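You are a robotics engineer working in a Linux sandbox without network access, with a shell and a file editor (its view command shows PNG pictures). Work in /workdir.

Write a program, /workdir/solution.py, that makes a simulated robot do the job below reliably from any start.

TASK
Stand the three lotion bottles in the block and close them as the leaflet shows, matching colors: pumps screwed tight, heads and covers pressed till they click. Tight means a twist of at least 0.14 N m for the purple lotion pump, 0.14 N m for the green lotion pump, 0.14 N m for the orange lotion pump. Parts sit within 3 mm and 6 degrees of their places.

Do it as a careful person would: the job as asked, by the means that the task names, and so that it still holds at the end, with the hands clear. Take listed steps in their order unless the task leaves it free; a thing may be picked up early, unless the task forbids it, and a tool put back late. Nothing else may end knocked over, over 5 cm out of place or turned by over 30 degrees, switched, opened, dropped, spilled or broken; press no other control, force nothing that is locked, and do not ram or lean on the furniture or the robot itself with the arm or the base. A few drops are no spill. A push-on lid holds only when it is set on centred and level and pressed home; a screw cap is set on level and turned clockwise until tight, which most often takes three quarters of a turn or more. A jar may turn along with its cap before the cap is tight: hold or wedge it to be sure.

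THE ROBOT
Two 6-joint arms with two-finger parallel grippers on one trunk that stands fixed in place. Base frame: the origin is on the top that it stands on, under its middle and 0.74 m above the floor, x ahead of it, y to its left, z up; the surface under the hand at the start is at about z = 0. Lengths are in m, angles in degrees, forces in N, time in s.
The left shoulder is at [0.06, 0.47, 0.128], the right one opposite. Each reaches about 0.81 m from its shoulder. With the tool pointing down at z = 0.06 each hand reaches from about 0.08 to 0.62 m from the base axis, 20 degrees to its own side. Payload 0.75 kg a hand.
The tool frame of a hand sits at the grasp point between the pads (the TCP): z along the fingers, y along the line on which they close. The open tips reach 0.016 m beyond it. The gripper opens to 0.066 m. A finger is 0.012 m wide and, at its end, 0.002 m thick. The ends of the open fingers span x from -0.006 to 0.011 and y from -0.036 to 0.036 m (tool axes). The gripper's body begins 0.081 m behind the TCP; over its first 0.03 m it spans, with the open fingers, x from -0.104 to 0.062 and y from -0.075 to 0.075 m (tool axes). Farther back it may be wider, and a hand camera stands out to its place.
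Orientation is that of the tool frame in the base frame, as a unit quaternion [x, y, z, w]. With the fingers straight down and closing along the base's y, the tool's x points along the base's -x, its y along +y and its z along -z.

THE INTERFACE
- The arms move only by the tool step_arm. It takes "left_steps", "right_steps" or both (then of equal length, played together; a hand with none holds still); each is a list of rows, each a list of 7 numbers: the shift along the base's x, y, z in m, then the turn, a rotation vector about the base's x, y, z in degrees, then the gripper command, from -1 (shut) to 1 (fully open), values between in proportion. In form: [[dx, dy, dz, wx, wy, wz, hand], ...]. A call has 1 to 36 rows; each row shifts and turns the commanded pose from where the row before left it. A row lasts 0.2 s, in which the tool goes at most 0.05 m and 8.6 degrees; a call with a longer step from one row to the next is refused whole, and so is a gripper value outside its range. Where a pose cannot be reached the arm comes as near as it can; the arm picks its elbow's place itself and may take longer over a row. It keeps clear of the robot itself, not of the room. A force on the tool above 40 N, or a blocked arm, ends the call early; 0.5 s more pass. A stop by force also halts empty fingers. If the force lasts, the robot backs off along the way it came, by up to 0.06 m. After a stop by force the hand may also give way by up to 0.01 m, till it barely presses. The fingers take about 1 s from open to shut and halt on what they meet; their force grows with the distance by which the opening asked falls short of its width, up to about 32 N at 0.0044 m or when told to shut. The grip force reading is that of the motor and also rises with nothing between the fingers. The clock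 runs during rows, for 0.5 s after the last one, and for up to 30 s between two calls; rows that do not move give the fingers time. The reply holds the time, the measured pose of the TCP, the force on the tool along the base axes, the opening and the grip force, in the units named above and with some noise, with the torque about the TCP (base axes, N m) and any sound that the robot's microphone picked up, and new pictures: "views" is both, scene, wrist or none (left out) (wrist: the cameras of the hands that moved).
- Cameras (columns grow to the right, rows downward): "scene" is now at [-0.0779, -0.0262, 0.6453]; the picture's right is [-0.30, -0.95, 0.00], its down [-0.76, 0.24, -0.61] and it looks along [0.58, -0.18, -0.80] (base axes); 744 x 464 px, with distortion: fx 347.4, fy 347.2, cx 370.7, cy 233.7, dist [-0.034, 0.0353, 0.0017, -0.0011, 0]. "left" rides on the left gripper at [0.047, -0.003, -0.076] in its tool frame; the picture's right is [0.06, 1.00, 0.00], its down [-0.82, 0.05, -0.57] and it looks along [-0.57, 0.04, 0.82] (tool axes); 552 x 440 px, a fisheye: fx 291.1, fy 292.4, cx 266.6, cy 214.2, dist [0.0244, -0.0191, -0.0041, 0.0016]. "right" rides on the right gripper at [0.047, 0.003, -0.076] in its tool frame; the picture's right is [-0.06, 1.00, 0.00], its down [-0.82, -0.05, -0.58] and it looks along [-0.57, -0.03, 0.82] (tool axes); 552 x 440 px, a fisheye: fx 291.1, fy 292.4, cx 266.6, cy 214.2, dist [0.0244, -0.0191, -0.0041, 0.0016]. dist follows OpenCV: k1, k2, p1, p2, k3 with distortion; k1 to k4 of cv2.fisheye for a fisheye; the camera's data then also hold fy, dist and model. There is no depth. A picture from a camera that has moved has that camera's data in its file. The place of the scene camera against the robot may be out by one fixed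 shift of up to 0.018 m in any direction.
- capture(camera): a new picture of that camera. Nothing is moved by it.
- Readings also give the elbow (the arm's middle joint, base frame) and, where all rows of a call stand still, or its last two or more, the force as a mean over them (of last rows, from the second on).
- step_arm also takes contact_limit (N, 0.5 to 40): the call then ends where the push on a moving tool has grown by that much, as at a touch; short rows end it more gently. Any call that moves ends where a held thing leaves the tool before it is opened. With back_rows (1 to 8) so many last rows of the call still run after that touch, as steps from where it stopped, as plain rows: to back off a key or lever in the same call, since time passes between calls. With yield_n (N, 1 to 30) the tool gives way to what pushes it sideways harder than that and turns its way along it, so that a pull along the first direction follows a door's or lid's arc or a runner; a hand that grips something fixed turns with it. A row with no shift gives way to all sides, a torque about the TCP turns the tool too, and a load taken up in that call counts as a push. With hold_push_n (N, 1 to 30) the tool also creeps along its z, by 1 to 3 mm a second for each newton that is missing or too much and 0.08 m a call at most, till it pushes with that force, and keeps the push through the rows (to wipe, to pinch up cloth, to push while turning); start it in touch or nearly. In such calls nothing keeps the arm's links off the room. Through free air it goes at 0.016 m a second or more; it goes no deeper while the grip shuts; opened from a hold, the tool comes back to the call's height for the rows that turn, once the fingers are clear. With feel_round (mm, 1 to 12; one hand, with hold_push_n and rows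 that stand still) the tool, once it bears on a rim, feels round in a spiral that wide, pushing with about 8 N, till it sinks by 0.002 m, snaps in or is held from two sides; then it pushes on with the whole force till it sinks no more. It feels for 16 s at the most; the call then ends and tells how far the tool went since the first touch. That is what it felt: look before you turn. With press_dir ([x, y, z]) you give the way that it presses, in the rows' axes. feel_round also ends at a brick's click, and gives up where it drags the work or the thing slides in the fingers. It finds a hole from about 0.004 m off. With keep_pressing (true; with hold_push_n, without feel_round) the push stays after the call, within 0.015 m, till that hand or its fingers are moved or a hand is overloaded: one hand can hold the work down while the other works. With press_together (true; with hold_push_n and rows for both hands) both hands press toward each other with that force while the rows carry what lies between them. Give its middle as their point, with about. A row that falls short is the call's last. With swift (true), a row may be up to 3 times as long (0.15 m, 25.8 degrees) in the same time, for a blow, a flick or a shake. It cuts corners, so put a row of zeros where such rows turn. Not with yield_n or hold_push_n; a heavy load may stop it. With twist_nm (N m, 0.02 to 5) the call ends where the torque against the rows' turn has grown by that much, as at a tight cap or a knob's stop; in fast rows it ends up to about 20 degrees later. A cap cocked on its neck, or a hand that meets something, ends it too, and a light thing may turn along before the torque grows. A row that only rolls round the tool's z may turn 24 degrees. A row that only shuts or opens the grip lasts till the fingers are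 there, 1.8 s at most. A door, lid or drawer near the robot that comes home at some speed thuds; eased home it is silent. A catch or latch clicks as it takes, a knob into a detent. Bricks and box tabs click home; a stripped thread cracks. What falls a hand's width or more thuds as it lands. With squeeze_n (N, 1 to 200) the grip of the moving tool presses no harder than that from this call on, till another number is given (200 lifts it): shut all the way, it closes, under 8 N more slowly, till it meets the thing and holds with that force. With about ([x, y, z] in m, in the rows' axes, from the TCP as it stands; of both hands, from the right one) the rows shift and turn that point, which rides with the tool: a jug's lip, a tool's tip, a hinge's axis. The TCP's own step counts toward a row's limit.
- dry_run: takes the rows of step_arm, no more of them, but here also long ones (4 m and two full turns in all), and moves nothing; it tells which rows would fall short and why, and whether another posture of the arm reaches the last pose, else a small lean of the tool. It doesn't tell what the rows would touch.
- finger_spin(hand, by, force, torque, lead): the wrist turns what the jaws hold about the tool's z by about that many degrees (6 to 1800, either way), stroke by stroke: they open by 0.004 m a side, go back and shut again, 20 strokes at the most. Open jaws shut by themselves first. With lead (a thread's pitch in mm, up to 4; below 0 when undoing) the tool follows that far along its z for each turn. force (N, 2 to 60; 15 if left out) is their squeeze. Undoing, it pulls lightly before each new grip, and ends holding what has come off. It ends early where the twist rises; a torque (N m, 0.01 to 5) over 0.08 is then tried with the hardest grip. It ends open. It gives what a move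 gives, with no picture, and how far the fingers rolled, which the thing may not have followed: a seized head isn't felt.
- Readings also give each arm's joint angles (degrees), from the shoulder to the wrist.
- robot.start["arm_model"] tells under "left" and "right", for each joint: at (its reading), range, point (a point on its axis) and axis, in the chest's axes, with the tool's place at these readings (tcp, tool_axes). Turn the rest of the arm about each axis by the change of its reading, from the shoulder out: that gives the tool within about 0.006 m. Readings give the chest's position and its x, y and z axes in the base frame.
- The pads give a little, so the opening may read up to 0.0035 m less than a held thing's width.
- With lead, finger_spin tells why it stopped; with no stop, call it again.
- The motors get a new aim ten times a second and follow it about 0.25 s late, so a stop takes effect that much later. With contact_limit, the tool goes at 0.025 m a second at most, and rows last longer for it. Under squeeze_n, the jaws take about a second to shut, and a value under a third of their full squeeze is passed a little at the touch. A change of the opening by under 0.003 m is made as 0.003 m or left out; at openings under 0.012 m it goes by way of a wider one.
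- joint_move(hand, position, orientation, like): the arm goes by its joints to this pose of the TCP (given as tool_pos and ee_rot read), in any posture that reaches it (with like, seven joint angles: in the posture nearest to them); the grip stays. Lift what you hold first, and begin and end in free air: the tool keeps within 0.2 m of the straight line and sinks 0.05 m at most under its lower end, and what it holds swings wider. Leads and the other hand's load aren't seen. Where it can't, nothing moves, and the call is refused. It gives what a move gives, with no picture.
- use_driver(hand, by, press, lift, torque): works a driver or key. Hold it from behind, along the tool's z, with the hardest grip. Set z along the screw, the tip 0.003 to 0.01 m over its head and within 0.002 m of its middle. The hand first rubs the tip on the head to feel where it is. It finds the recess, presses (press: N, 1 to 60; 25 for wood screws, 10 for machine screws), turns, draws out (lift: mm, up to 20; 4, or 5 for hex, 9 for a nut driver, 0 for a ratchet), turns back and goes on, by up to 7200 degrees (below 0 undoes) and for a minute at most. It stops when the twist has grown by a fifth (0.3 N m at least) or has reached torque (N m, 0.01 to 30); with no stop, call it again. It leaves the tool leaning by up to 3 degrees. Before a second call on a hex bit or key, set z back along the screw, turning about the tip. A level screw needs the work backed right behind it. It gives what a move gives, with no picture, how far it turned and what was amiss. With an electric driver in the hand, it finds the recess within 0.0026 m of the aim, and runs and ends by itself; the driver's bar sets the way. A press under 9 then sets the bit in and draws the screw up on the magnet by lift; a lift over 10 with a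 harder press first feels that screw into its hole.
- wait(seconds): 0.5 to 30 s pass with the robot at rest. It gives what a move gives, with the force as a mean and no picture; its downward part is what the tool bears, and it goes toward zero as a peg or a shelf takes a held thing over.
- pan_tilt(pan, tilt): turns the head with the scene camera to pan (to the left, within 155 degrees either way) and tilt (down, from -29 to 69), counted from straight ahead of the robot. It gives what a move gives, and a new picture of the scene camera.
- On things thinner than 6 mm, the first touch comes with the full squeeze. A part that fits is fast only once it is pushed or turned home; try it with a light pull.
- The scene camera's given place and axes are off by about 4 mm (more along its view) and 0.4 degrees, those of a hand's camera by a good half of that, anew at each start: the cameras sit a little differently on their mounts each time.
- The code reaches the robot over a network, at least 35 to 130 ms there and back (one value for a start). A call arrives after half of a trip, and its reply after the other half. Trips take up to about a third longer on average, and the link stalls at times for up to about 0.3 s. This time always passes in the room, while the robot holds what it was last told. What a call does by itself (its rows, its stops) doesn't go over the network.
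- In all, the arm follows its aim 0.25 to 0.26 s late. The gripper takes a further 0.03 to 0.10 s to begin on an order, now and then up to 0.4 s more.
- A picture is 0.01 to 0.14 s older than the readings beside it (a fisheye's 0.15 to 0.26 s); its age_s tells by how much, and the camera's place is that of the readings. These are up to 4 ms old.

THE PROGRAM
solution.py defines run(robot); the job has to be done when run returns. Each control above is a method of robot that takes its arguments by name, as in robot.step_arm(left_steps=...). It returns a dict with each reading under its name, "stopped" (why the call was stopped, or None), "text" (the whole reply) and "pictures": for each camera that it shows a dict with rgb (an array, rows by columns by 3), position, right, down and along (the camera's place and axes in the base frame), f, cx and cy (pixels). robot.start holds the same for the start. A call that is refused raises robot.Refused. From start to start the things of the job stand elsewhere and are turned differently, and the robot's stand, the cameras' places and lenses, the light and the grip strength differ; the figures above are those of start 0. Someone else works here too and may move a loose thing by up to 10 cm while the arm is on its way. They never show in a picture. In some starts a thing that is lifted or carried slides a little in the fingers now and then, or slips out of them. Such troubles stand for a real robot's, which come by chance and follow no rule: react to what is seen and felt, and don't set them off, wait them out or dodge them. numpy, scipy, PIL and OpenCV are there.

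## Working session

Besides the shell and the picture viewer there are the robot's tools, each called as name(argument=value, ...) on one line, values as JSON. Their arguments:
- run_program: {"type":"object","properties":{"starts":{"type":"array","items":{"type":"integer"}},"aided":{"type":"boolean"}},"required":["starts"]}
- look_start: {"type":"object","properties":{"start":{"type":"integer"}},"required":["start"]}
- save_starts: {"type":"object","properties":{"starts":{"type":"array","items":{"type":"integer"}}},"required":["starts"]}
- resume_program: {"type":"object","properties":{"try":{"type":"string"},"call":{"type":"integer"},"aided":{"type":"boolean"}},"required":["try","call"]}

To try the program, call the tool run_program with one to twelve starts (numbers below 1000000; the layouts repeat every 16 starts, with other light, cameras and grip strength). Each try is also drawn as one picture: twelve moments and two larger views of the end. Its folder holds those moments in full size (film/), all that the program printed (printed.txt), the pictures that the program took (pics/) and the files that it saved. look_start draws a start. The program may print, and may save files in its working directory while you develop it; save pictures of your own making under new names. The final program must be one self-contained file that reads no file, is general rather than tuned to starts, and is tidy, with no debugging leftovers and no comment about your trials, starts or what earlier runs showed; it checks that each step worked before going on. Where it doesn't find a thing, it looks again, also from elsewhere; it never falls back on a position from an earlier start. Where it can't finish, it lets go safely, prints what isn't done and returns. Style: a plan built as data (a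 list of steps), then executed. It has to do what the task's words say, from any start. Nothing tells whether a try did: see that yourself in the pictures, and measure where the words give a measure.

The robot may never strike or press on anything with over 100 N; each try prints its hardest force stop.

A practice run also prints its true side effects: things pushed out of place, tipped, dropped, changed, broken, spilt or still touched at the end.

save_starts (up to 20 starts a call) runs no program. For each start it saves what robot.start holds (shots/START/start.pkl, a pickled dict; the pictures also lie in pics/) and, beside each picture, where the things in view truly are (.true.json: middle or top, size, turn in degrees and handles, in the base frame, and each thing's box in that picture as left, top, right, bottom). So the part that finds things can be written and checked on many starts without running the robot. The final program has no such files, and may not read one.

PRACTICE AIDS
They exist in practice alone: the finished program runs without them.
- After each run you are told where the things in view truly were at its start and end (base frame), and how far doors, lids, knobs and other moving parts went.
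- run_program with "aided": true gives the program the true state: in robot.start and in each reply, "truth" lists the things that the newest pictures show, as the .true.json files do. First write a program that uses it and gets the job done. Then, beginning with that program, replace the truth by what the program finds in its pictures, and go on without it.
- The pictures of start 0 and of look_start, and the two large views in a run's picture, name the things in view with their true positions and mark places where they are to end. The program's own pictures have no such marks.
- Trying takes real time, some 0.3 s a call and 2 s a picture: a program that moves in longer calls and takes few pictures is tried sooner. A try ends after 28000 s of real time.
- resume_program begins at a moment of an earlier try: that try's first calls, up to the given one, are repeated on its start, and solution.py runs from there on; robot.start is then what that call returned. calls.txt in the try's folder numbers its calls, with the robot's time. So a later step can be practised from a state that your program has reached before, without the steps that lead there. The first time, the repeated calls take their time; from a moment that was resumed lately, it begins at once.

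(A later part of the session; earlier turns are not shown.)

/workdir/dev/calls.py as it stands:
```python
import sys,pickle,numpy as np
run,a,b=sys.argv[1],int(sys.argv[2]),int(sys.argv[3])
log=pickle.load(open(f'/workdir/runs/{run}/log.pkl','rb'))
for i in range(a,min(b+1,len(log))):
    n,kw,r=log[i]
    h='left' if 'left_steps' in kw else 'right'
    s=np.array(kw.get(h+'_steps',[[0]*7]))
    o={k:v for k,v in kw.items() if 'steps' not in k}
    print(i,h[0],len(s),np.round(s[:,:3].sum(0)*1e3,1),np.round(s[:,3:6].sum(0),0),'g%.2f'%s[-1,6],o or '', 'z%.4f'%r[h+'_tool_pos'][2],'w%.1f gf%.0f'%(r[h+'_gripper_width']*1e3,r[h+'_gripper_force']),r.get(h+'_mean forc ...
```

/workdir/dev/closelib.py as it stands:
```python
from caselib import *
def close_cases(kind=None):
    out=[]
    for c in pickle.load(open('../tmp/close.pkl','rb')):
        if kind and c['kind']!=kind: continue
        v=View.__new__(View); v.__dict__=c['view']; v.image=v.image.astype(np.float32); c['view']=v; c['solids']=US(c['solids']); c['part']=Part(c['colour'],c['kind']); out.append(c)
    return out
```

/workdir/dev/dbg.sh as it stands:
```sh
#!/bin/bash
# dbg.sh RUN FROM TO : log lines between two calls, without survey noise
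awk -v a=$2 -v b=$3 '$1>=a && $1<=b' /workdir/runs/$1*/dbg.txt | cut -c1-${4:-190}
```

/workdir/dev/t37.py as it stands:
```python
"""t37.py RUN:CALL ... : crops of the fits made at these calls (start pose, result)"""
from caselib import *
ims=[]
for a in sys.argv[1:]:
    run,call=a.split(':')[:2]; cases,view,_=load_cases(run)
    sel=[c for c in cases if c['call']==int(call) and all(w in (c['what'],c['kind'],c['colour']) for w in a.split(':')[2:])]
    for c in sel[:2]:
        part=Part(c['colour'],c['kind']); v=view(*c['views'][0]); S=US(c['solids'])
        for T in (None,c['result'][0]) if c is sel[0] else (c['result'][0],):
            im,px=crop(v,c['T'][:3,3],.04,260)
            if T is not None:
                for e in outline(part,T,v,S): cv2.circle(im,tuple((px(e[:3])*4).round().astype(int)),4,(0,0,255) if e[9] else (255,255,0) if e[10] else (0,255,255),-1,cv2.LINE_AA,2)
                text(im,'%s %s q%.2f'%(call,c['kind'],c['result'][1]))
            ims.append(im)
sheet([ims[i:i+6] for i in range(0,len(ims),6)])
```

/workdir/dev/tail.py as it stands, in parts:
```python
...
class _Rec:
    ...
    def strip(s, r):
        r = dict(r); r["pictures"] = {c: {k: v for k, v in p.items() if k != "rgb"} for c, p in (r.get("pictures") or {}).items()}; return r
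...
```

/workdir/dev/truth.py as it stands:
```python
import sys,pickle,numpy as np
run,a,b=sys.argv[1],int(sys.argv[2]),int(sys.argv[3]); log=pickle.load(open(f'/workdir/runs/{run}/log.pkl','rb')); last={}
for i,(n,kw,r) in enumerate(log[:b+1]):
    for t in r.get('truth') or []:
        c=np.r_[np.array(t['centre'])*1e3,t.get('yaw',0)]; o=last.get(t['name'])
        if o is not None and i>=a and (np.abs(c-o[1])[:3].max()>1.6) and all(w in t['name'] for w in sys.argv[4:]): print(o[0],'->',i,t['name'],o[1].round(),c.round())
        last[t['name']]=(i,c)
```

```bash
cd /workdir && ls runs/025_start36/film | tail -4; python3 dev/truth.py 025_start36 55 110; grep -n "found purple bottle\|confirm purple bottle" runs/025_start36/dbg.txt | cut -c1-120 | head -4;  python3 dev/calls.py 025_start36 59 66 | cut -c1-220; python3 dev/truth.py 025_start37 388 440;  python3 dev/calls.py 025_start37 393 398 | cut -c1-220; python3 dev/truth.py 025_start38 108 160;  python3 dev/calls.py 025_start38 113 118 | cut -c1-220; python3 dev/truth.py 025_start35 90 150; cd dev; python3 t54.py 025_start36 64 purple bottle
```

```text
08_2678s.png
09_3029s.png
10_3439s.png
11_3764s.png
60 -> 61 purple lotion bottle [339. 285.  53. 150.] [341. 285.  95. 150.]
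62 -> 63 purple lotion bottle [341. 284.  95. 150.] [354. 175.  63. -90.]
63 -> 64 purple lotion bottle [354. 175.  63. -90.] [339. 162.  70. -70.]
48:49 found purple bottle q0.63 m0.9 [341.4 290.2 45.8] tilt 0
125:113 confirm purple bottle q0.00 [-0.0 0.0 -0.0][-0.0 -0.0 0.0]
144:124 found purple bottle q0.64 m0.5 [347.5 171.3 67.7] tilt 65
243:220 confirm purple bottle q0.70 [0.0 0.1 -0.2][-0.6 -0.5 0.1]
59 l 4 [-0.8  0.1 -3.7] [-0.  0.  0.] g0.82  z0.0609 w60.0 gf0 [0.12, -0.42, 1.64] [0.05, 0.02, -0.02]   
60 l 3 [0. 0. 0.] [0. 0. 0.] g-1.00 {'squeeze_n': 22} z0.0602 w40.8 gf18 [-0.12, -0.4, 4.69] [0.02, 0.27, 0.02]   
61 l 10 [ 3.9 -2.6 56.2] [-2. -2.  0.] g-1.00  z0.1025 w40.8 gf18 [0.05, -0.55, -3.98] [-0.05, -0.12, -0.01]   
62 l 2 [0. 0. 0.] [0. 0. 0.] g-1.00 {'views': 'wrist'} z0.1029 w40.8 gf17 [0.77, -0.47, -4.17] [-0.04, -0.09, -0.05]   pic
63 l 31 [  15.7 -105.1   -6. ] [ -4.   1. 119.] g-1.00  z0.1099 w27.9 gf0 [-0.57, 0.3, 1.16] [0.06, -0.04, 0.0]  stopped in row 31 (left hand): the held thing left the tool; the commanded pose is now the 
64 l 26 [-127.  -145.7   -3.2] [  1.  -4. -90.] g-1.00  z0.1327 w0.0 gf13 [-0.7, 0.2, -0.4] [0.03, -0.06, -0.02]  stopped in row 8 (left hand): the held thing left the tool; the commanded pose is now the  
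65 l 3 [0. 0. 0.] [0. 0. 0.] g-1.00  z0.1327 w0.0 gf13 [-0.15, 0.15, -0.03] [-0.02, -0.05, 0.02]   
66 l 9 [-1.9  2.7 52.2] [-1. -1. -0.] g-1.00  z0.1730 w0.0 gf13 [0.42, -0.22, -2.34] [-0.06, -0.07, 0.03]   
388 -> 389 orange lotion pump [237. 237.  63. 142.] [277.  55. 122. -72.]
389 -> 390 orange lotion pump [277.  55. 122. -72.] [ 352.    5.  164. -166.]
391 -> 392 orange lotion pump [ 352.    5.  164. -166.] [ 361.    7.  161. -158.]
394 -> 395 orange lotion pump [ 360.    6.  161. -157.] [423. -96.  39.  30.]
395 -> 396 orange lotion pump [423. -96.  39.  30.] [438. -98.  28. 151.]
393 l 2 [0. 0. 0.] [0. 0. 0.] g-1.00 {'views': 'wrist'} z0.1805 w28.8 gf26 [-1.9, 6.33, -1.55] [-0.06, 0.02, -0.06]   pic
394 l 5 [-3.3  3.3 14.3] [-2. -1. -0.] g-1.00  z0.1796 w28.8 gf26 [2.67, -8.02, 0.99] [0.08, 0.08, 0.05]   
395 l 13 [  0.2  -1.4 -82.1] [3. 1. 1.] g-1.00  z0.1184 w0.0 gf18 [0.41, -1.68, 5.55] [0.11, -0.05, 0.03] thud stopped in row 13 (left hand): the held thing left the tool; the commanded pose is now the 
396 l 9 [-28.3  -4.1  54.7] [-3. -1. -0.] g-1.00  z0.1586 w0.0 gf18 [-0.05, 1.23, -3.11] [-0.09, -0.07, -0.07]   
397 l 21 [ 43.9 267.8  60. ] [-33.  15.  88.] g-1.00  z0.2357 w0.0 gf18 [4.2, -3.0, 2.0] [-0.08, -0.15, -0.07]   
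398 l 20 [-69.9 132.8   2.8] [-18.  11.  74.] g-1.00  z0.2466 w0.0 gf18 [1.29, -0.39, 1.57] [-0.03, -0.1, 0.01]   
113 l 4 [ 0.7 -0.9  0.6] [-0. -0.  0.] g0.82  z0.0616 w60.5 gf0 [-1.24, 1.17, -2.52] [-0.07, -0.05, 0.0]   
114 l 3 [0. 0. 0.] [0. 0. 0.] g-1.00 {'squeeze_n': 22} z0.0625 w40.5 gf18 [0.37, -0.35, -0.86] [0.08, 0.09, 0.03]   
115 l 10 [-1.   1.2 55.7] [-1. -1.  0.] g-1.00  z0.1136 w16.9 gf0 [0.71, -0.79, -2.27] [-0.1, -0.05, 0.0]  stopped in row 9 (left hand): the held thing left the tool; the commanded pose is now the  
116 l 21 [-214.5    8.4  -41.1] [ 11.  -8. -62.] g-1.00  z0.0859 w0.0 gf8 [0.35, -1.2, 2.07] [0.1, 0.05, 0.05]   
117 l 12 [ -1.   -0.2 -17.7] [-2.  1. -0.] g-1.00  z0.0677 w0.0 gf8 [0.25, -1.02, 2.34] [0.1, 0.01, 0.01]   
118 l 3 [0. 0. 0.] [0. 0. 0.] g0.82  z0.0656 w59.9 gf0 [-0.03, -0.54, 1.5] [0.13, 0.04, 0.0]   
89 -> 90 orange lotion bottle [352.  56.  93. -90.] [354.  56.  97. -90.]
90 -> 91 orange lotion bottle [354.  56.  97. -90.] [354.  56.  92. -90.]
91 -> 92 orange lotion bottle [354.  56.  92. -90.] [354.  57.  88. -90.]
92 -> 93 orange lotion bottle [354.  57.  88. -90.] [353.  54.  63. -89.]
{'name': 'purple lotion bottle', 'centre': [0.339, 0.162, 0.07], 'size': [0.042, 0.042, 0.085], 'yaw': -70.0, 'tilt': 65, 'foot_top_z': [0.026, 0.115]}
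was [341.44 290.25  45.81]
lost ['purple bottle']
blobs [array([340., 165.,  73.]), array([535.,  40.,  63.]), array([540., 180.,  88.]), array([ 275., -375.,   23.]), array([ 245., -415.,   13.]), array([ 300., -440.,   23.])]
purple bottle q0.66 (array([347., 171.,  67.]), array([-0.71, -0.57,  0.42]))
23s
```

View /workdir/tmp/m1.png

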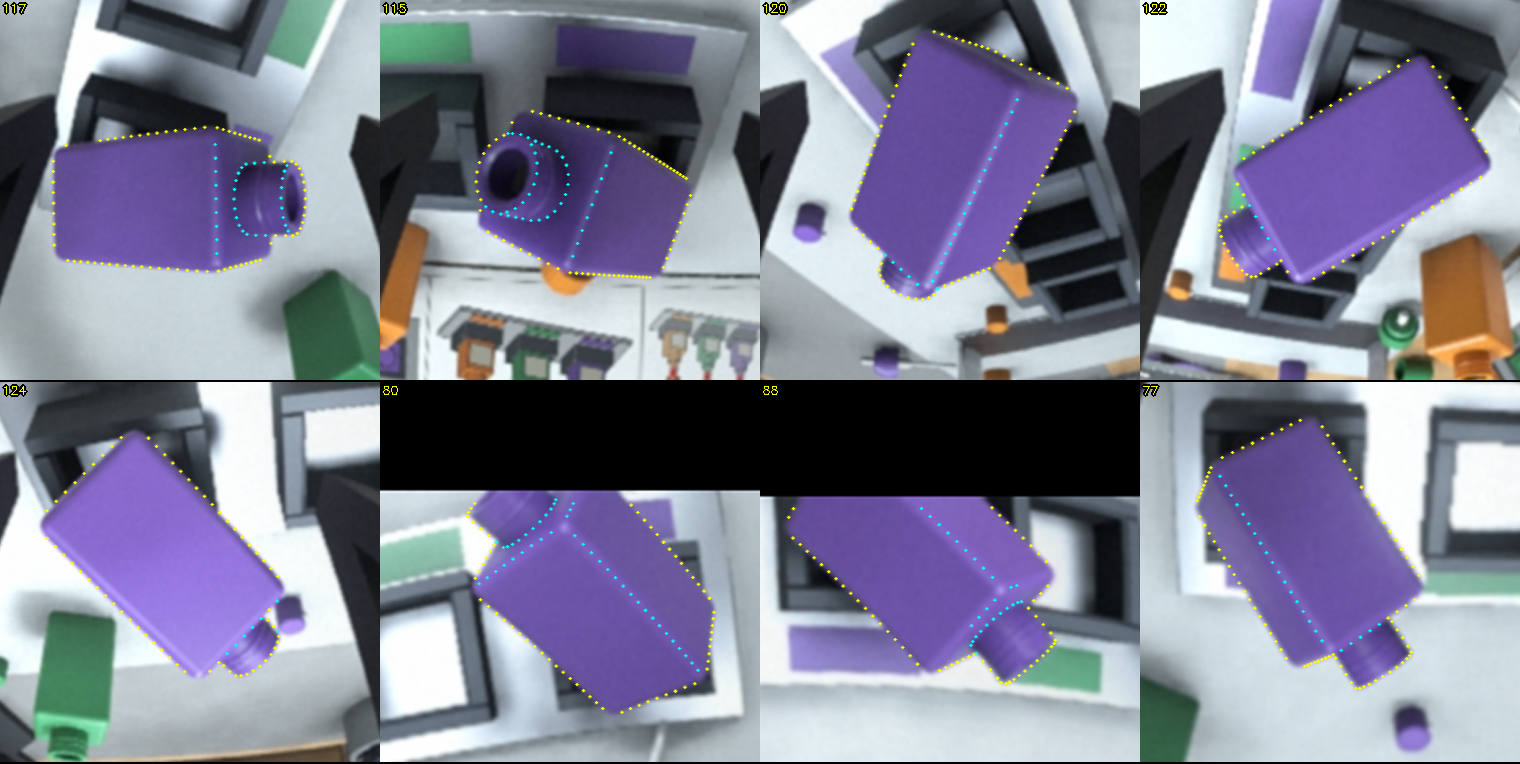

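```bash
cd /workdir && d(){ sh dev/dbg.sh 025_start$1 $2 $3 150; echo; }; d 37 380 395; d 40 218 230; python3 dev/truth.py 025_start40 215 235; d 35 96 101; grep "found green bottle\|confirm green bottle" runs/025_start35/dbg.txt | head -3; grep "found\|confirm" runs/025_start39/dbg.txt | head -13 | cut -c1-100;  grep "green pump" runs/025_start40/dbg.txt | head -12 | cut -c1-130; python3 dev/truth.py 025_start40 0 1400 green pump
```

```text
381    travel left [207.9 187.5 57.7] [1.5 0.2 2.1][0.1 0.1 0.7]
382    look 1 bl 56/70 bo 29/36 stray [-0.0 -0.1 0.2][-0.0 -0.0 -0.0]
382 refit orange pump q0.90 [-0.2 0.2 0.5][-0.8 0.5 -0.0]
383    move [-0.4 -1.9 0.4][-0.3 -0.0 -0.5] [1.4, -5.4, -0.8]
384    settle 1 [0.9 -1.0 -0.3][-0.1 -0.0 -0.5]
385    move [1.4 0.9 -2.0][0.2 -0.1 0.5] [-0.1, -1.0, 1.8]
385    settle 0 [0.8 -0.2 -1.1][0.2 -0.1 0.5]
387    move [-0.3 -0.5 3.3][-0.7 -0.3 0.4] [0.0, 1.3, -3.2]
388    look 1 bl 45/59 bo 28/30 stray [-0.1 -0.0 0.2][-0.0 -0.0 0.0]
388 hold orange pump q0.95 tool axes [-0.0 0.3 0.2][-0.1 0.9 -0.1] w28.8
390    travel left [347.6 6.0 191.2] [-2.9 -0.5 -0.6][0.3 -0.1 -0.5]
391    look 1 bl 78/81 bo 68/68 ra 27/30 stray [-0.1 -0.0 -0.1][-0.0 0.0 0.0]
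391 hold orange pump q0.42 tool axes [0.1 -0.0 -0.0][-0.0 0.2 -0.0] w28.8
391 hold orange pump q0.53 tool axes [0.3 0.2 -1.2][0.0 -7.9 0.0] w28.8
392    travel left [347.5 5.2 189.0] [2.8 0.7 -1.9][0.4 0.2 -0.0]
393    look 1 bl 79/88 bo 67/67 ra 18/22 stray [-0.1 -0.0 0.0][0.0 0.0 -0.0]
393 hold orange pump q0.49 tool axes [-0.1 -0.0 -0.1][-0.0 -0.1 -0.0] w28.8
393 release lean -44 c0.36 q [70.7 30.6 63.3 -39.4 81.3 -94.9]
393 refit orange bottle q0.59 [0.5 0.3 -0.0][-0.0 0.0 0.0]
394    move [1.2 -0.8 2.1][-0.2 -0.2 0.1] [2.3, -7.0, 1.4]
395    trouble in move : the left arm was stopped: stopped in row 13 (left hand): the held thing left the tool; the commanded pose is now the measured
395    trouble in execute : the left arm was stopped: stopped in row 13 (left hand): the held thing left the tool; the commanded pose is now the measu

218    look 1 bl 114/138 bo 41/41 ra 7/12 stray [0.0 0.0 0.0][0.0 0.0 0.0]
218 refit purple pump q0.18 [0.0 0.3 -0.2][-0.0 0.0 0.0]
218 strokeplan left lean 0 count 33
220    travel left [354.8 176.0 153.5] [0.2 0.0 1.7][0.0 0.1 -0.4]
221    look 1 bl 101/103 bo 51/51 stray [0.1 0.1 0.0][0.0 -0.0 -0.0]
221 refit purple pump q0.11 [0.5 -0.2 0.0][-0.0 0.0 0.0]
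222    move [1.3 -1.2 -0.8][0.2 0.2 0.1] [1.2, -1.2, 1.1]
223    settle 1 [1.1 0.0 -0.7][0.0 -0.2 0.6]
224    move [-1.5 0.9 0.9][-0.3 -0.2 0.1] [0.4, -0.4, 2.0]
227    settle 3 [-0.0 0.2 0.5][0.3 -0.2 -0.1]
228    trouble in execute : the fingers did not close on the purple pump as they should
229    move [0.8 -0.7 -1.2][0.1 0.2 -0.1] [-0.3, 0.3, -3.1]
230    travel left [300.0 420.0 250.0] [1.4 0.7 -0.1][0.3 0.5 0.0]

214 -> 215 purple lotion bottle [355. 175.  63. -91.] [355. 174.  72. -90.]
214 -> 215 purple lotion pump [355. 175.  84.  23.] [355. 174.  90. 145.]
215 -> 216 purple lotion bottle [355. 174.  72. -90.] [356. 171.  73. -90.]
215 -> 216 purple lotion pump [355. 174.  90. 145.] [357. 169.  92. 146.]
216 -> 217 purple lotion bottle [356. 171.  73. -90.] [355. 175.  81. -89.]
216 -> 217 purple lotion pump [357. 169.  92. 146.] [355. 180.  99. 148.]
218 -> 219 purple lotion bottle [355. 175.  81. -89.] [354. 190.  64. -90.]
218 -> 219 purple lotion pump [355. 180.  99. 148.] [354. 207.  71. 165.]
97    move [-10.2 -1.7 -1.9][-0.0 0.2 -0.8] [-0.9, -0.2, -2.9]
98    look 1 bl 75/81 bo 23/23 ra 37/60 stray [0.1 -0.0 -0.0][-0.0 -0.0 0.0]
98 refit orange bottle q0.84 [-0.3 0.0 0.1][0.4 0.1 0.3]
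98 t307 ===== place green bottle
98 route green bottle left lean 53 w42 o60 c0.36  -> seat
100    travel left [63.7 280.5 60.1] [1.8 -0.0 4.6][0.0 0.0 -0.1]
101    look 1 bl 62/68 bo 32/41 stray [-0.0 0.0 0.1][-0.0 -0.0 0.0]
101 refit green bottle q0.01 [-0.2 0.1 -0.0][0.1 -0.1 -0.6]
101    trouble in execute : the green bottle is not where it should be

53 found green bottle q0.69 m0.7 [109.8 316.5 21.6] tilt 91
149 confirm green bottle q0.01 [0.8 1.5 1.6][-2.2 3.1 -1.5]
153 found green bottle q0.68 m0.8 [33.3 302.0 21.5] tilt 91
93 found purple head q0.50 m1.0 [225.7 -20.3 19.8] tilt 1
100 found purple bottle q0.53 m1.6 [315.7 314.1 45.7] tilt 1
100 found green head q0.52 m1.0 [247.6 232.9 19.5] tilt 1
106 found green bottle q0.52 m0.9 [172.8 257.3 46.4] tilt 0
106 found orange head q0.53 m1.0 [224.5 29.4 19.3] tilt 1
106 found orange bottle q0.62 m1.7 [437.9 275.5 45.8] tilt 0
172    trouble in execute : the purple pump was not found
219 confirm purple head q0.47 [-0.0 0.5 0.8][-1.3 -0.0 0.2]
219 confirm purple bottle q0.56 [0.1 -0.7 -0.4][0.6 -1.0 0.5]
219 confirm green head q0.77 [0.1 0.4 0.1][0.3 0.0 -0.0]
219 confirm green bottle q0.56 [-0.4 0.5 -0.2][0.1 -0.4 0.5]
219 confirm orange head q0.48 [0.1 0.6 1.0][-0.1 0.7 -0.5]
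219 confirm orange bottle q0.65 [0.9 -0.1 -0.7][-0.2 0.1 0.3]
56 found green pump q0.71 m1.0 [328.8 -60.7 25.7] tilt 89
275 confirm green pump q0.70 [0.9 -1.4 0.3][-1.0 0.7 0.1]
416 confirm green pump q0.67 [0.8 -1.0 0.2][-0.3 -0.4 -0.4]
416 t1282 ===== place green pump
416    trouble in route : no hand can take the green pump
416    trouble in execute : no hand can take the green pump
462 confirm green pump q0.66 [-0.2 0.1 0.3][-1.1 -0.4 -0.4]
563 confirm green pump q0.70 [0.4 -0.4 -0.4][0.7 1.1 0.1]
646 confirm green pump q0.68 [0.3 0.0 0.4][0.3 -1.1 0.2]
646 t1873 ===== place green pump
646    trouble in route : no hand can take the green pump
646    trouble in execute : no hand can take the green pump
```

```bash
cd /workdir && sed -n 1,60p runs/025_start39/dbg.txt | grep -v travel | cut -c1-120 | head -24; ls runs/025_start39/pics | head -12 | tr '\n' ' '; python3 - <<'EOF'
import cv2,glob,numpy as np
d='/workdir/runs/025_start39/pics/'
fs=sorted(glob.glob(d+'*.png'))
sc=[f for f in fs if 'scene' in f][1]; l=[f for f in fs if 'left' in f]; r=[f for f in fs if 'right' in f]
ims=[cv2.imread(sc)[:440,100:652],cv2.imread(l[1]),cv2.imread(l[5]),cv2.imread(r[1]),cv2.imread(r[2]),cv2.imread(r[5])]
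cv2.imwrite('/workdir/tmp/m1.png',np.vstack([np.hstack(ims[:3]),np.hstack(ims[3:])]))
EOF
```

```text
7    look 1 bl 114/130 bo 80/91 stray [-0.0 -0.0 -0.0][0.0 -0.0 -0.0]
9    look 1 bl 245/326 bo 82/105 ra 97/104 stray [-0.1 -0.0 -0.0][-0.0 -0.0 -0.0]
11    look 1 bl 268/290 bo 72/72 ra 53/55 stray [-0.0 0.0 -0.1][0.0 -0.0 0.0]
13    look 1 bl 211/227 bo 102/105 ra 24/28 stray [-0.0 -0.1 -0.1][-0.0 -0.0 0.0]
15    look 1 bl 365/378 bo 40/44 ra 18/27 stray [-0.0 0.1 -0.2][0.0 0.0 0.0]
17    look 1 bl 278/280 bo 64/75 ra 54/61 stray [-0.0 0.0 0.1][0.0 -0.0 -0.0]
19    look 1 bl 270/293 bo 60/67 stray [-0.1 0.1 0.0][0.0 0.0 0.0]
21    look 1 bl 155/204 bo 41/48 stray [-0.1 0.0 -0.1][-0.0 0.0 -0.0]
23    look 1 bl 198/230 bo 72/78 ra 55/70 stray [0.0 -0.1 0.1][-0.0 -0.0 -0.0]
25    look 1 bl 245/269 bo 40/45 ra 16/16 stray [-0.0 -0.0 -0.0][0.0 0.0 0.0]
29    look 1 bl 4/7 bo 80/82 ra 62/64 stray [0.0 -0.0 -0.0][-0.0 0.0 -0.0]
31    look 1 bl 141/230 bo 85/120 ra 33/105 stray [0.1 0.0 -0.0][0.0 -0.0 -0.0]
33    look 1 bl 84/151 bo 37/74 ra 7/87 stray [-0.1 -0.0 0.0][-0.0 0.0 0.0]
35    look 1 bl 17/44 bo 59/72 ra 22/91 stray [-0.2 0.1 0.2][0.0 0.1 0.0]
37    look 1 bl 180/227 bo 20/31 ra 45/55 stray [-0.2 0.3 0.3][0.1 0.0 0.0]
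39    look 1 bl 239/254 bo 19/54 ra 64/84 stray [-0.6 0.2 0.2][0.0 0.1 0.1]
41    look 1 bl 25/31 bo 28/43 ra 69/103 stray [-0.0 0.7 -0.1][0.1 0.0 0.0]
43    look 1 bl 6/6 bo 6/23 ra 57/68 stray [-0.0 0.1 -0.0][0.0 0.0 -0.0]
45    look 1 bl 95/188 bo 23/113 ra 37/71 stray [0.1 0.2 -0.1][0.0 -0.0 0.0]
47    look 1 bl 31/61 bo 6/21 ra 24/55 stray [-0.1 0.2 0.2][0.0 0.0 0.0]
51    look 0 bl 1/20 bo 0/17 ra 14/25 stray [0.0 -0.0 0.0][0.0 0.0 -0.0]
53    look 1 bl 90/144 bo 42/90 ra 9/31 stray [-0.4 -0.0 0.3][0.0 0.0 0.0]
56    look 0 bo 4/30 ra 14/27 stray [-0.0 0.0 0.0][-0.0 -0.0 -0.0]
58    look 1 bo 45/47 ra 64/69 stray [0.3 -0.4 0.4][-0.0 -0.1 -0.1]
000_left.json 000_left.png 000_right.json 000_right.png 000_scene.json 000_scene.png 005_scene.json 005_scene.png 009_left.json 009_left.png 012_left.json 012_left.png 
```

View /workdir/tmp/m1.png

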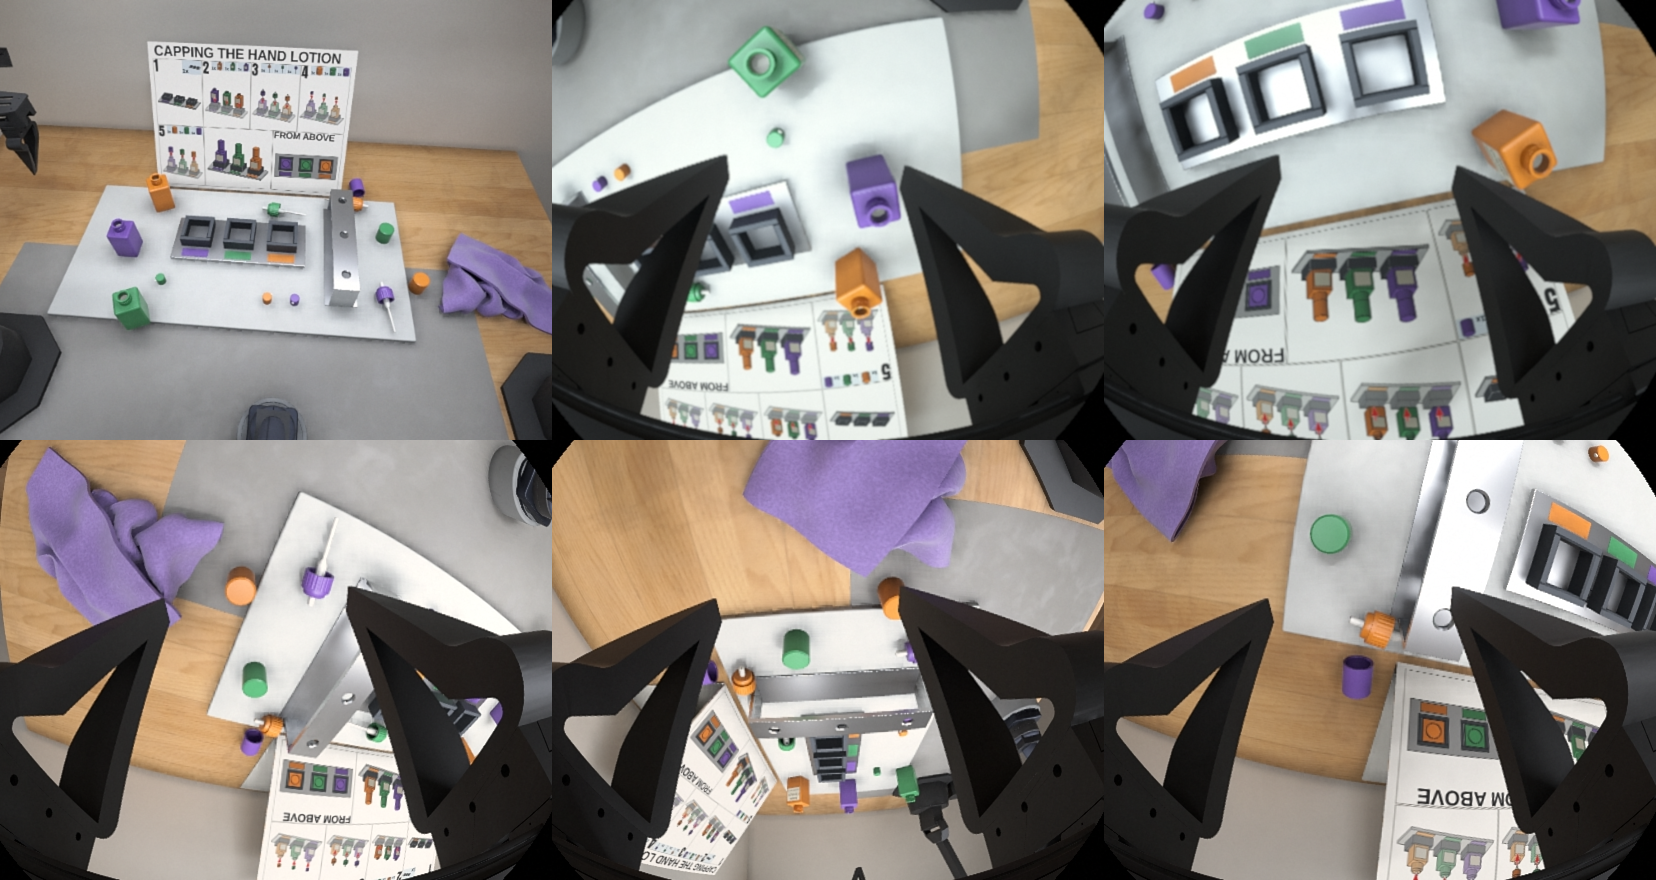

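```bash
cd /workdir && python3 - <<'EOF'
import glob,re
for d in sorted(glob.glob('runs/02[45]_*')):
    tot={'left':[0,0,[]],'right':[0,0,[]]}; h=None
    for l in open(d+'/dbg.txt'):
        if 'found' in l: break
        m=re.search(r'travel (left|right)',l)
        if m: h=m.group(1)
        if ' look ' in l and len(tot[h][2])<10:
            ab=[(int(a),int(b)) for a,b in re.findall(r'(\d+)/(\d+)',l)]; a=sum(x for x,_ in ab); b=sum(x for _,x in ab); tot[h][0]+=a; tot[h][1]+=b; tot[h][2].append(a)
    print(d[5:],' | '.join('%.2f %s'%(t[0]/t[1],t[2][:4]) for t in tot.values()))
EOF
cd dev; python3 inhand.py 025_start37 386 395 | cut -c1-150; python3 t37.py 025_start37:388 025_start37:391 025_start37:393:pump 025_start37:393:bottle
```

```text
024_start16 0.87 [165, 378, 268, 234] | 0.87 [178, 348, 328, 302]
024_start18 0.90 [246, 421, 412, 329] | 0.79 [107, 322, 249, 185]
024_start19 0.87 [259, 412, 424, 325] | 0.83 [95, 362, 206, 151]
024_start25 0.88 [288, 438, 338, 416] | 0.81 [134, 318, 149, 262]
025_start32 0.88 [161, 402, 268, 234] | 0.87 [167, 346, 337, 296]
025_start34 0.87 [224, 415, 388, 327] | 0.78 [110, 319, 230, 172]
025_start35 0.91 [256, 440, 441, 320] | 0.76 [91, 313, 158, 155]
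025_start36 0.90 [252, 412, 414, 349] | 0.84 [129, 343, 261, 151]
025_start37 0.89 [175, 412, 393, 331] | 0.86 [121, 348, 245, 191]
025_start38 0.88 [234, 407, 386, 299] | 0.78 [127, 291, 230, 169]
025_start39 0.89 [194, 424, 393, 337] | 0.61 [146, 259, 128, 98]
025_start40 0.90 [255, 429, 386, 332] | 0.82 [132, 314, 234, 192]
025_start42 0.86 [129, 401, 263, 243] | 0.87 [185, 340, 364, 290]
025_start43 0.90 [252, 400, 367, 324] | 0.79 [136, 292, 230, 170]
025_start44 0.83 [114, 373, 258, 224] | 0.85 [169, 353, 349, 273]
025_start46 0.89 [255, 390, 392, 320] | 0.83 [125, 330, 254, 187]
386 orange lotion pump [-9.2  0.6 25.7] tilt 88 yaw 144.0 lean 52 {'foot_top_z': [0.005, 0.045]}
387 orange lotion pump [-9.5  0.5 26.2] tilt 88 yaw 142.0 lean 52 
388 orange lotion pump [-9.4  0.8 26.6] tilt 88 yaw 142.0 lean 52 
389 orange lotion pump [-9.1 -0.2 26.1] tilt 45 yaw -72.0 lean 28 
390 orange lotion pump [-9.8 -0.5 26.2] tilt 1 yaw -166.0 lean 36 
391 orange lotion pump [-9.9 -0.6 26.1] tilt 1 yaw -166.0 lean 36 
392 orange lotion pump [-10.2  -0.6  26.7] tilt 8 yaw -158.0 lean 44 
393 orange lotion pump [-9.6 -0.8 26.2] tilt 8 yaw -158.0 lean 44 
394 orange lotion pump [-10.   -0.9  26.2] tilt 8 yaw -157.0 lean 44 
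```

View /workdir/tmp/m1.png

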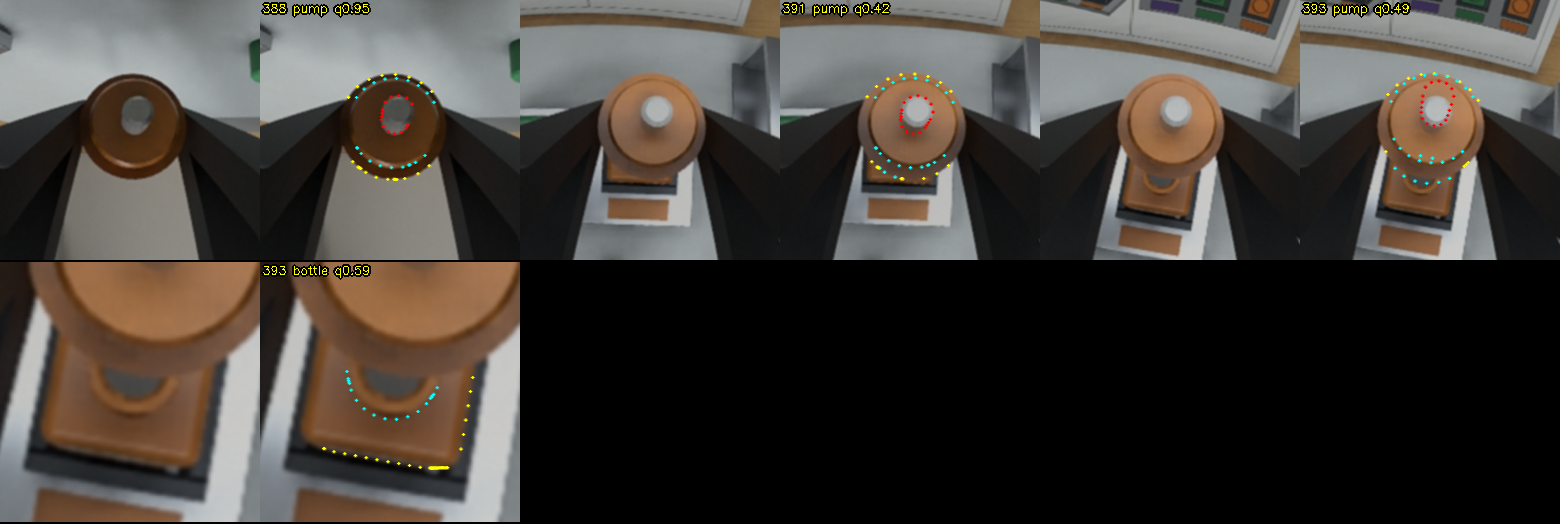

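```bash
cd /workdir/dev && cat t48.py inhand.py | cut -c1-260; python3 - <<'EOF'
import glob,re
n=0
for d in sorted(glob.glob('/workdir/runs/025_*')):
    prev=''
    for l in open(d+'/dbg.txt'):
        if ' hold ' in l:
            n+=1
            v=[float(x) for x in re.findall(r'-?\d+\.\d(?=[ \]])',l.split('axes')[1])][:6]
            if ' hold ' in prev or max(map(abs,v[:3]))>1.6 or max(map(abs,v[3:]))>2.5: print(d[-2:],l.strip(),'<-' +prev.split()[4] if ' hold ' in prev else '')
        prev=l
print(n)
EOF
```

```text
"""in-hand benchmark: made-up slides"""
from closelib import *
MOUNT={'left':pose((.047,-.00282,-.0757),rot(np.array([-28.07,-26.46,83.66])*DEG)),'right':pose((.047,.00282,-.0757),rot(np.array([-26.87,-28.54,90.24])*DEG))}
pads=pose((PAD_MIDDLE,0,.01))
def bench(kinds,methods,reps=2,show=False):
  for kind in kinds:
    C=[c for c in close_cases(kind) if c['what']=='fit_from' and c['q']>.335]; rng=np.random.default_rng(1); res={m:[] for m in methods}; tm={m:0 for m in methods}
    for c in C:
        v,part=c['view'],c['part']; tool=v.T@inv(MOUNT[v.camera]); true,q0=fit(part,c['T'],[v],c['solids'],spread((1,1,1),(.001,.0006,.001),tool[:3,:3]),(.002,.0015,.001))
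        for k in range(reps+1):
            a=rng.uniform(0,2*np.pi); slide=pose(np.array([np.cos(a),0,np.sin(a)])*(rng.uniform(.002,.008) if k else .0007),rot(Y*rng.uniform(-1,1)*(6 if k else .5)*DEG))
            grip=pads@slide@inv(pads)@inv(tool)@true
            for m,f in methods.items():
                t=time.time(); T,q=f(part,v,tool,grip,c['solids']); tm[m]+=time.time()-t; e=inv(true)@T; tip=carry(e,part.shape.bottom*Z)-part.shape.bottom*Z
                res[m].append((k,norm(tip[:2])*1e3,abs(tip[2])*1e3,np.arccos(min(e[2,2],1))/DEG,q,q0))
                if show and (res[m][-1][1]>2.5): print('   ',m,c['run'],c['call'],k,np.array(res[m][-1][1:]))
    for m in methods:
        r=np.array(res[m]); s=''
        for nm,w in(('still',r[:,0]==0),('slid',r[:,0]>0)): s+=' | %s lateral med %.2f p90 %.2f >2.5mm %d/%d axial p90 %.1f tilt p90 %.1f'%(nm,np.median(r[w,1]),np.percentile(r[w,1],90),(r[w,1]>2.5).sum(),w.sum(),np.percentile(r[w,2],90),np.percentile(r[w,3],9
        print(kind,m,s,'q0 min %.2f med %.2f'%(r[:,5].min(),np.median(r[:,5])),'%.2fs'%(tm[m]/len(r)),flush=True)
def make(turn=3,shift=.003,step=.005,margin=.05,turns=(0,),reaches=(.004,.003,.002,.0015,.001),pen=0.,first=(2,.002)):
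    def f(part,v,tool,grip,solids):
        def fit_from(slide,turn,shift): return fit(part,tool@pads@slide@inv(pads)@grip,[v],solids,spread((1,turn,1),(shift,.0006,shift),tool[:3,:3]),reaches)
        T,q=fit_from(np.eye(4),*first)
        fits=[fit_from(pose(rot(Y*a)@X*step,rot(Y*t*DEG)),turn,shift) for a in ANGLES[::8] for t in turns]
        P=spread(5,.006)
        def worth(f): w=twist_between(tool@grip,f[0]); return f[1]-pen*w@P@w
        b=max(fits,key=worth)
        return b if worth(b)>worth((T,q))+margin else (T,q)
    return f
if __name__=='__main__':
    bench(sys.argv[1].split(','),{a:eval('make(%s)'%a) for a in sys.argv[2:]})
"""true middle of the held part in tool axes, per call"""
from caselib import *
def scan(run,a=0,b=10**9,verbose=False):
    d=rundir(run); cases,raw,states=pickle.load(open(d+'/cases.pkl','rb')); log=pickle.load(open(d+'/log.pkl','rb'))
    cal=Calibration(); cal.found=list(FIXTURES); last=None
    for i,(n,kw,r) in enumerate(log):
        st=[s for s in states if s[0]<=i]
        if not st or not a<=i<=b or 'refused' in r: continue
        cal.x=st[-1][3]; name=tname(*st[-1][2].split()); tr={t['name']:t for t in r.get('truth') or []}
        h=next((h for h in HANDS if h+'_steps' in kw),None)
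        if not h or r[h+'_gripper_force']<10 or r[h+'_gripper_width']<.003 or name not in tr or st[-1][1] not in('place','set_aside'): last=None; continue
        q=inverse(h,pose(r[h+'_tool_pos'],Rotation.from_quat(r[h+'_ee_rot']).as_matrix())); T=cal.tool(h,q)
        b0=[t for t in log[0][2]['truth'] if t['name']=='white prep board'][0]; shift=cal.place('board')[:3,3]-[*b0['centre'][:2],0]
        c=carry(inv(T),np.array(tr[name]['centre'])+shift)*1e3; t=tr[name]
        if verbose: print(i,name,c.round(1),'tilt',t.get('tilt'),'yaw',t['yaw'],'lean %.0f'%(np.arccos(-T[2,2])/DEG),{k:v for k,v in t.items() if k not in('name','centre','yaw','tilt','box','size')} if i==a else '')
        elif last is not None and norm(c-last)>2.5: print(run,i,name,last.round(1),c.round(1),[k for k in kw if 'steps' not in k])
        last=c
if __name__=='__main__':
    if len(sys.argv)==4 and sys.argv[2].isdigit(): scan(sys.argv[1],int(sys.argv[2]),int(sys.argv[3]),True)
    else:
        for r in sys.argv[1:]: scan(r)
32 973 hold green head q0.84 tool axes [-1.8 0.1 1.3][0.0 3.5 -0.0] w16.0 <-q0.74
32 1103 hold purple cover q0.73 tool axes [0.8 0.3 0.2][-0.0 5.3 0.0] w28.9 <-q0.44
34 1012 hold green head q0.85 tool axes [1.0 0.0 -1.4][-0.0 0.0 0.0] w16.0 <-q0.64
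34 1052 hold purple cover q0.40 tool axes [-0.0 0.2 -1.7][-0.0 -3.7 0.0] w28.9 <-q0.20
35 163 hold green bottle q0.67 tool axes [0.2 0.2 0.3][-0.2 -3.4 0.2] w40.7 <-q0.55
35 1624 hold purple cover q0.54 tool axes [1.0 -0.1 -1.4][0.0 -0.8 0.0] w29.2 <-q0.43
37 109 hold green bottle q0.68 tool axes [-4.6 0.1 -3.3][0.1 -8.8 0.1] w40.5 <-q0.36
37 111 hold green bottle q0.62 tool axes [4.5 -0.0 3.0][0.0 9.5 -0.0] w40.5 <-q0.16
37 391 hold orange pump q0.53 tool axes [0.3 0.2 -1.2][0.0 -7.9 0.0] w28.8 <-q0.42
37 572 hold orange pump q0.38 tool axes [-2.8 0.2 -3.7][0.1 -2.7 0.1] w2.4 <-q0.01
38 93 hold purple bottle q0.48 tool axes [0.5 -0.3 10.4][0.1 1.0 -0.0] w40.5 <-q0.25
39 269 hold green pump q0.78 tool axes [-1.0 0.4 1.4][-0.3 -1.2 0.4] w29.0 <-q0.67
39 409 hold purple pump q0.69 tool axes [-1.8 -0.9 1.7][0.1 -0.5 0.2] w28.9 <-q0.57
39 1064 hold green head q0.53 tool axes [-1.6 0.1 3.3][0.0 2.1 -0.0] w15.9 <-q0.41
43 1132 hold green cover q0.73 tool axes [-0.1 -0.0 -0.6][-0.1 -2.2 0.0] w29.4 <-q0.62
44 895 hold green head q0.67 tool axes [0.3 0.2 -0.7][-0.0 5.7 0.0] w15.8 <-q0.50
44 897 hold green head q0.79 tool axes [0.2 0.1 2.0][0.0 0.1 0.0] w15.8 <-q0.69
44 911 hold green head q0.87 tool axes [-3.6 -0.0 4.8][-0.0 2.6 -0.0] w15.8 <-q0.62
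44 913 hold green head q0.76 tool axes [-1.4 0.0 4.1][0.0 0.8 0.0] w15.8 <-q0.57
46 1078 hold purple cover q0.44 tool axes [0.0 0.1 -0.8][0.0 -3.9 -0.0] w29.1 <-q0.29
317
```

```bash
cd /workdir/dev && python3 inhand.py 025_start37 025_start38 025_start44 025_start32 025_start36 025_start35| cut -c1-130 | grep -v "hold_push" | head -40; python3 inhand.py 025_start38 88 96 | cut -c1-100;  python3 inhand.py 025_start37 105 113 | cut -c1-100; python3 t37.py 025_start37:109 025_start37:111 025_start38:93 025_start44:911 025_start44:913 025_start32:1103
```

```text
025_start38 92 purple lotion bottle [ 2.9 -0.  10.1] [ 2.8 -0.7 21.3] []
025_start32 1104 purple pump cover [ 4.4 -2.6  9.2] [3.5 0.9 7.8] []
88 purple lotion bottle [ 3.   0.4 10.3] tilt 0 yaw 85.0 lean 0 {'foot_top_z': [0.01, 0.095]}
89 purple lotion bottle [ 3.4  0.6 10.6] tilt 0 yaw 85.0 lean 0 
90 purple lotion bottle [ 3.3 -0.1 11.1] tilt 1 yaw 85.0 lean 0 
91 purple lotion bottle [ 2.9 -0.  10.1] tilt 2 yaw -13.0 lean 2 
92 purple lotion bottle [ 2.8 -0.7 21.3] tilt 1 yaw -89.0 lean 1 
93 purple lotion bottle [ 2.7 -0.5 21.1] tilt 1 yaw -89.0 lean 1 
94 purple lotion bottle [ 2.8  0.  21.1] tilt 1 yaw -90.0 lean 1 
95 purple lotion bottle [ 3.2 -0.5 20.6] tilt 1 yaw -90.0 lean 1 
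96 purple lotion bottle [ 2.8 -0.3 21.1] tilt 1 yaw -90.0 lean 2 
107 green lotion bottle [ 2.3 -0.3  9.2] tilt 0 yaw -90.0 lean 7 
108 green lotion bottle [ 2.4 -0.   9.3] tilt 1 yaw -90.0 lean 7 
109 green lotion bottle [ 2.7 -0.3  9.6] tilt 1 yaw -90.0 lean 7 
110 green lotion bottle [ 2.6 -0.7  9.8] tilt 9 yaw -90.0 lean 16 
111 green lotion bottle [ 1.7 -0.7  9.6] tilt 9 yaw -90.0 lean 16 
112 green lotion bottle [2.7 0.  9. ] tilt 0 yaw -90.0 lean 7 
113 green lotion bottle [2.5 0.  9.1] tilt 0 yaw -90.0 lean 7 
```

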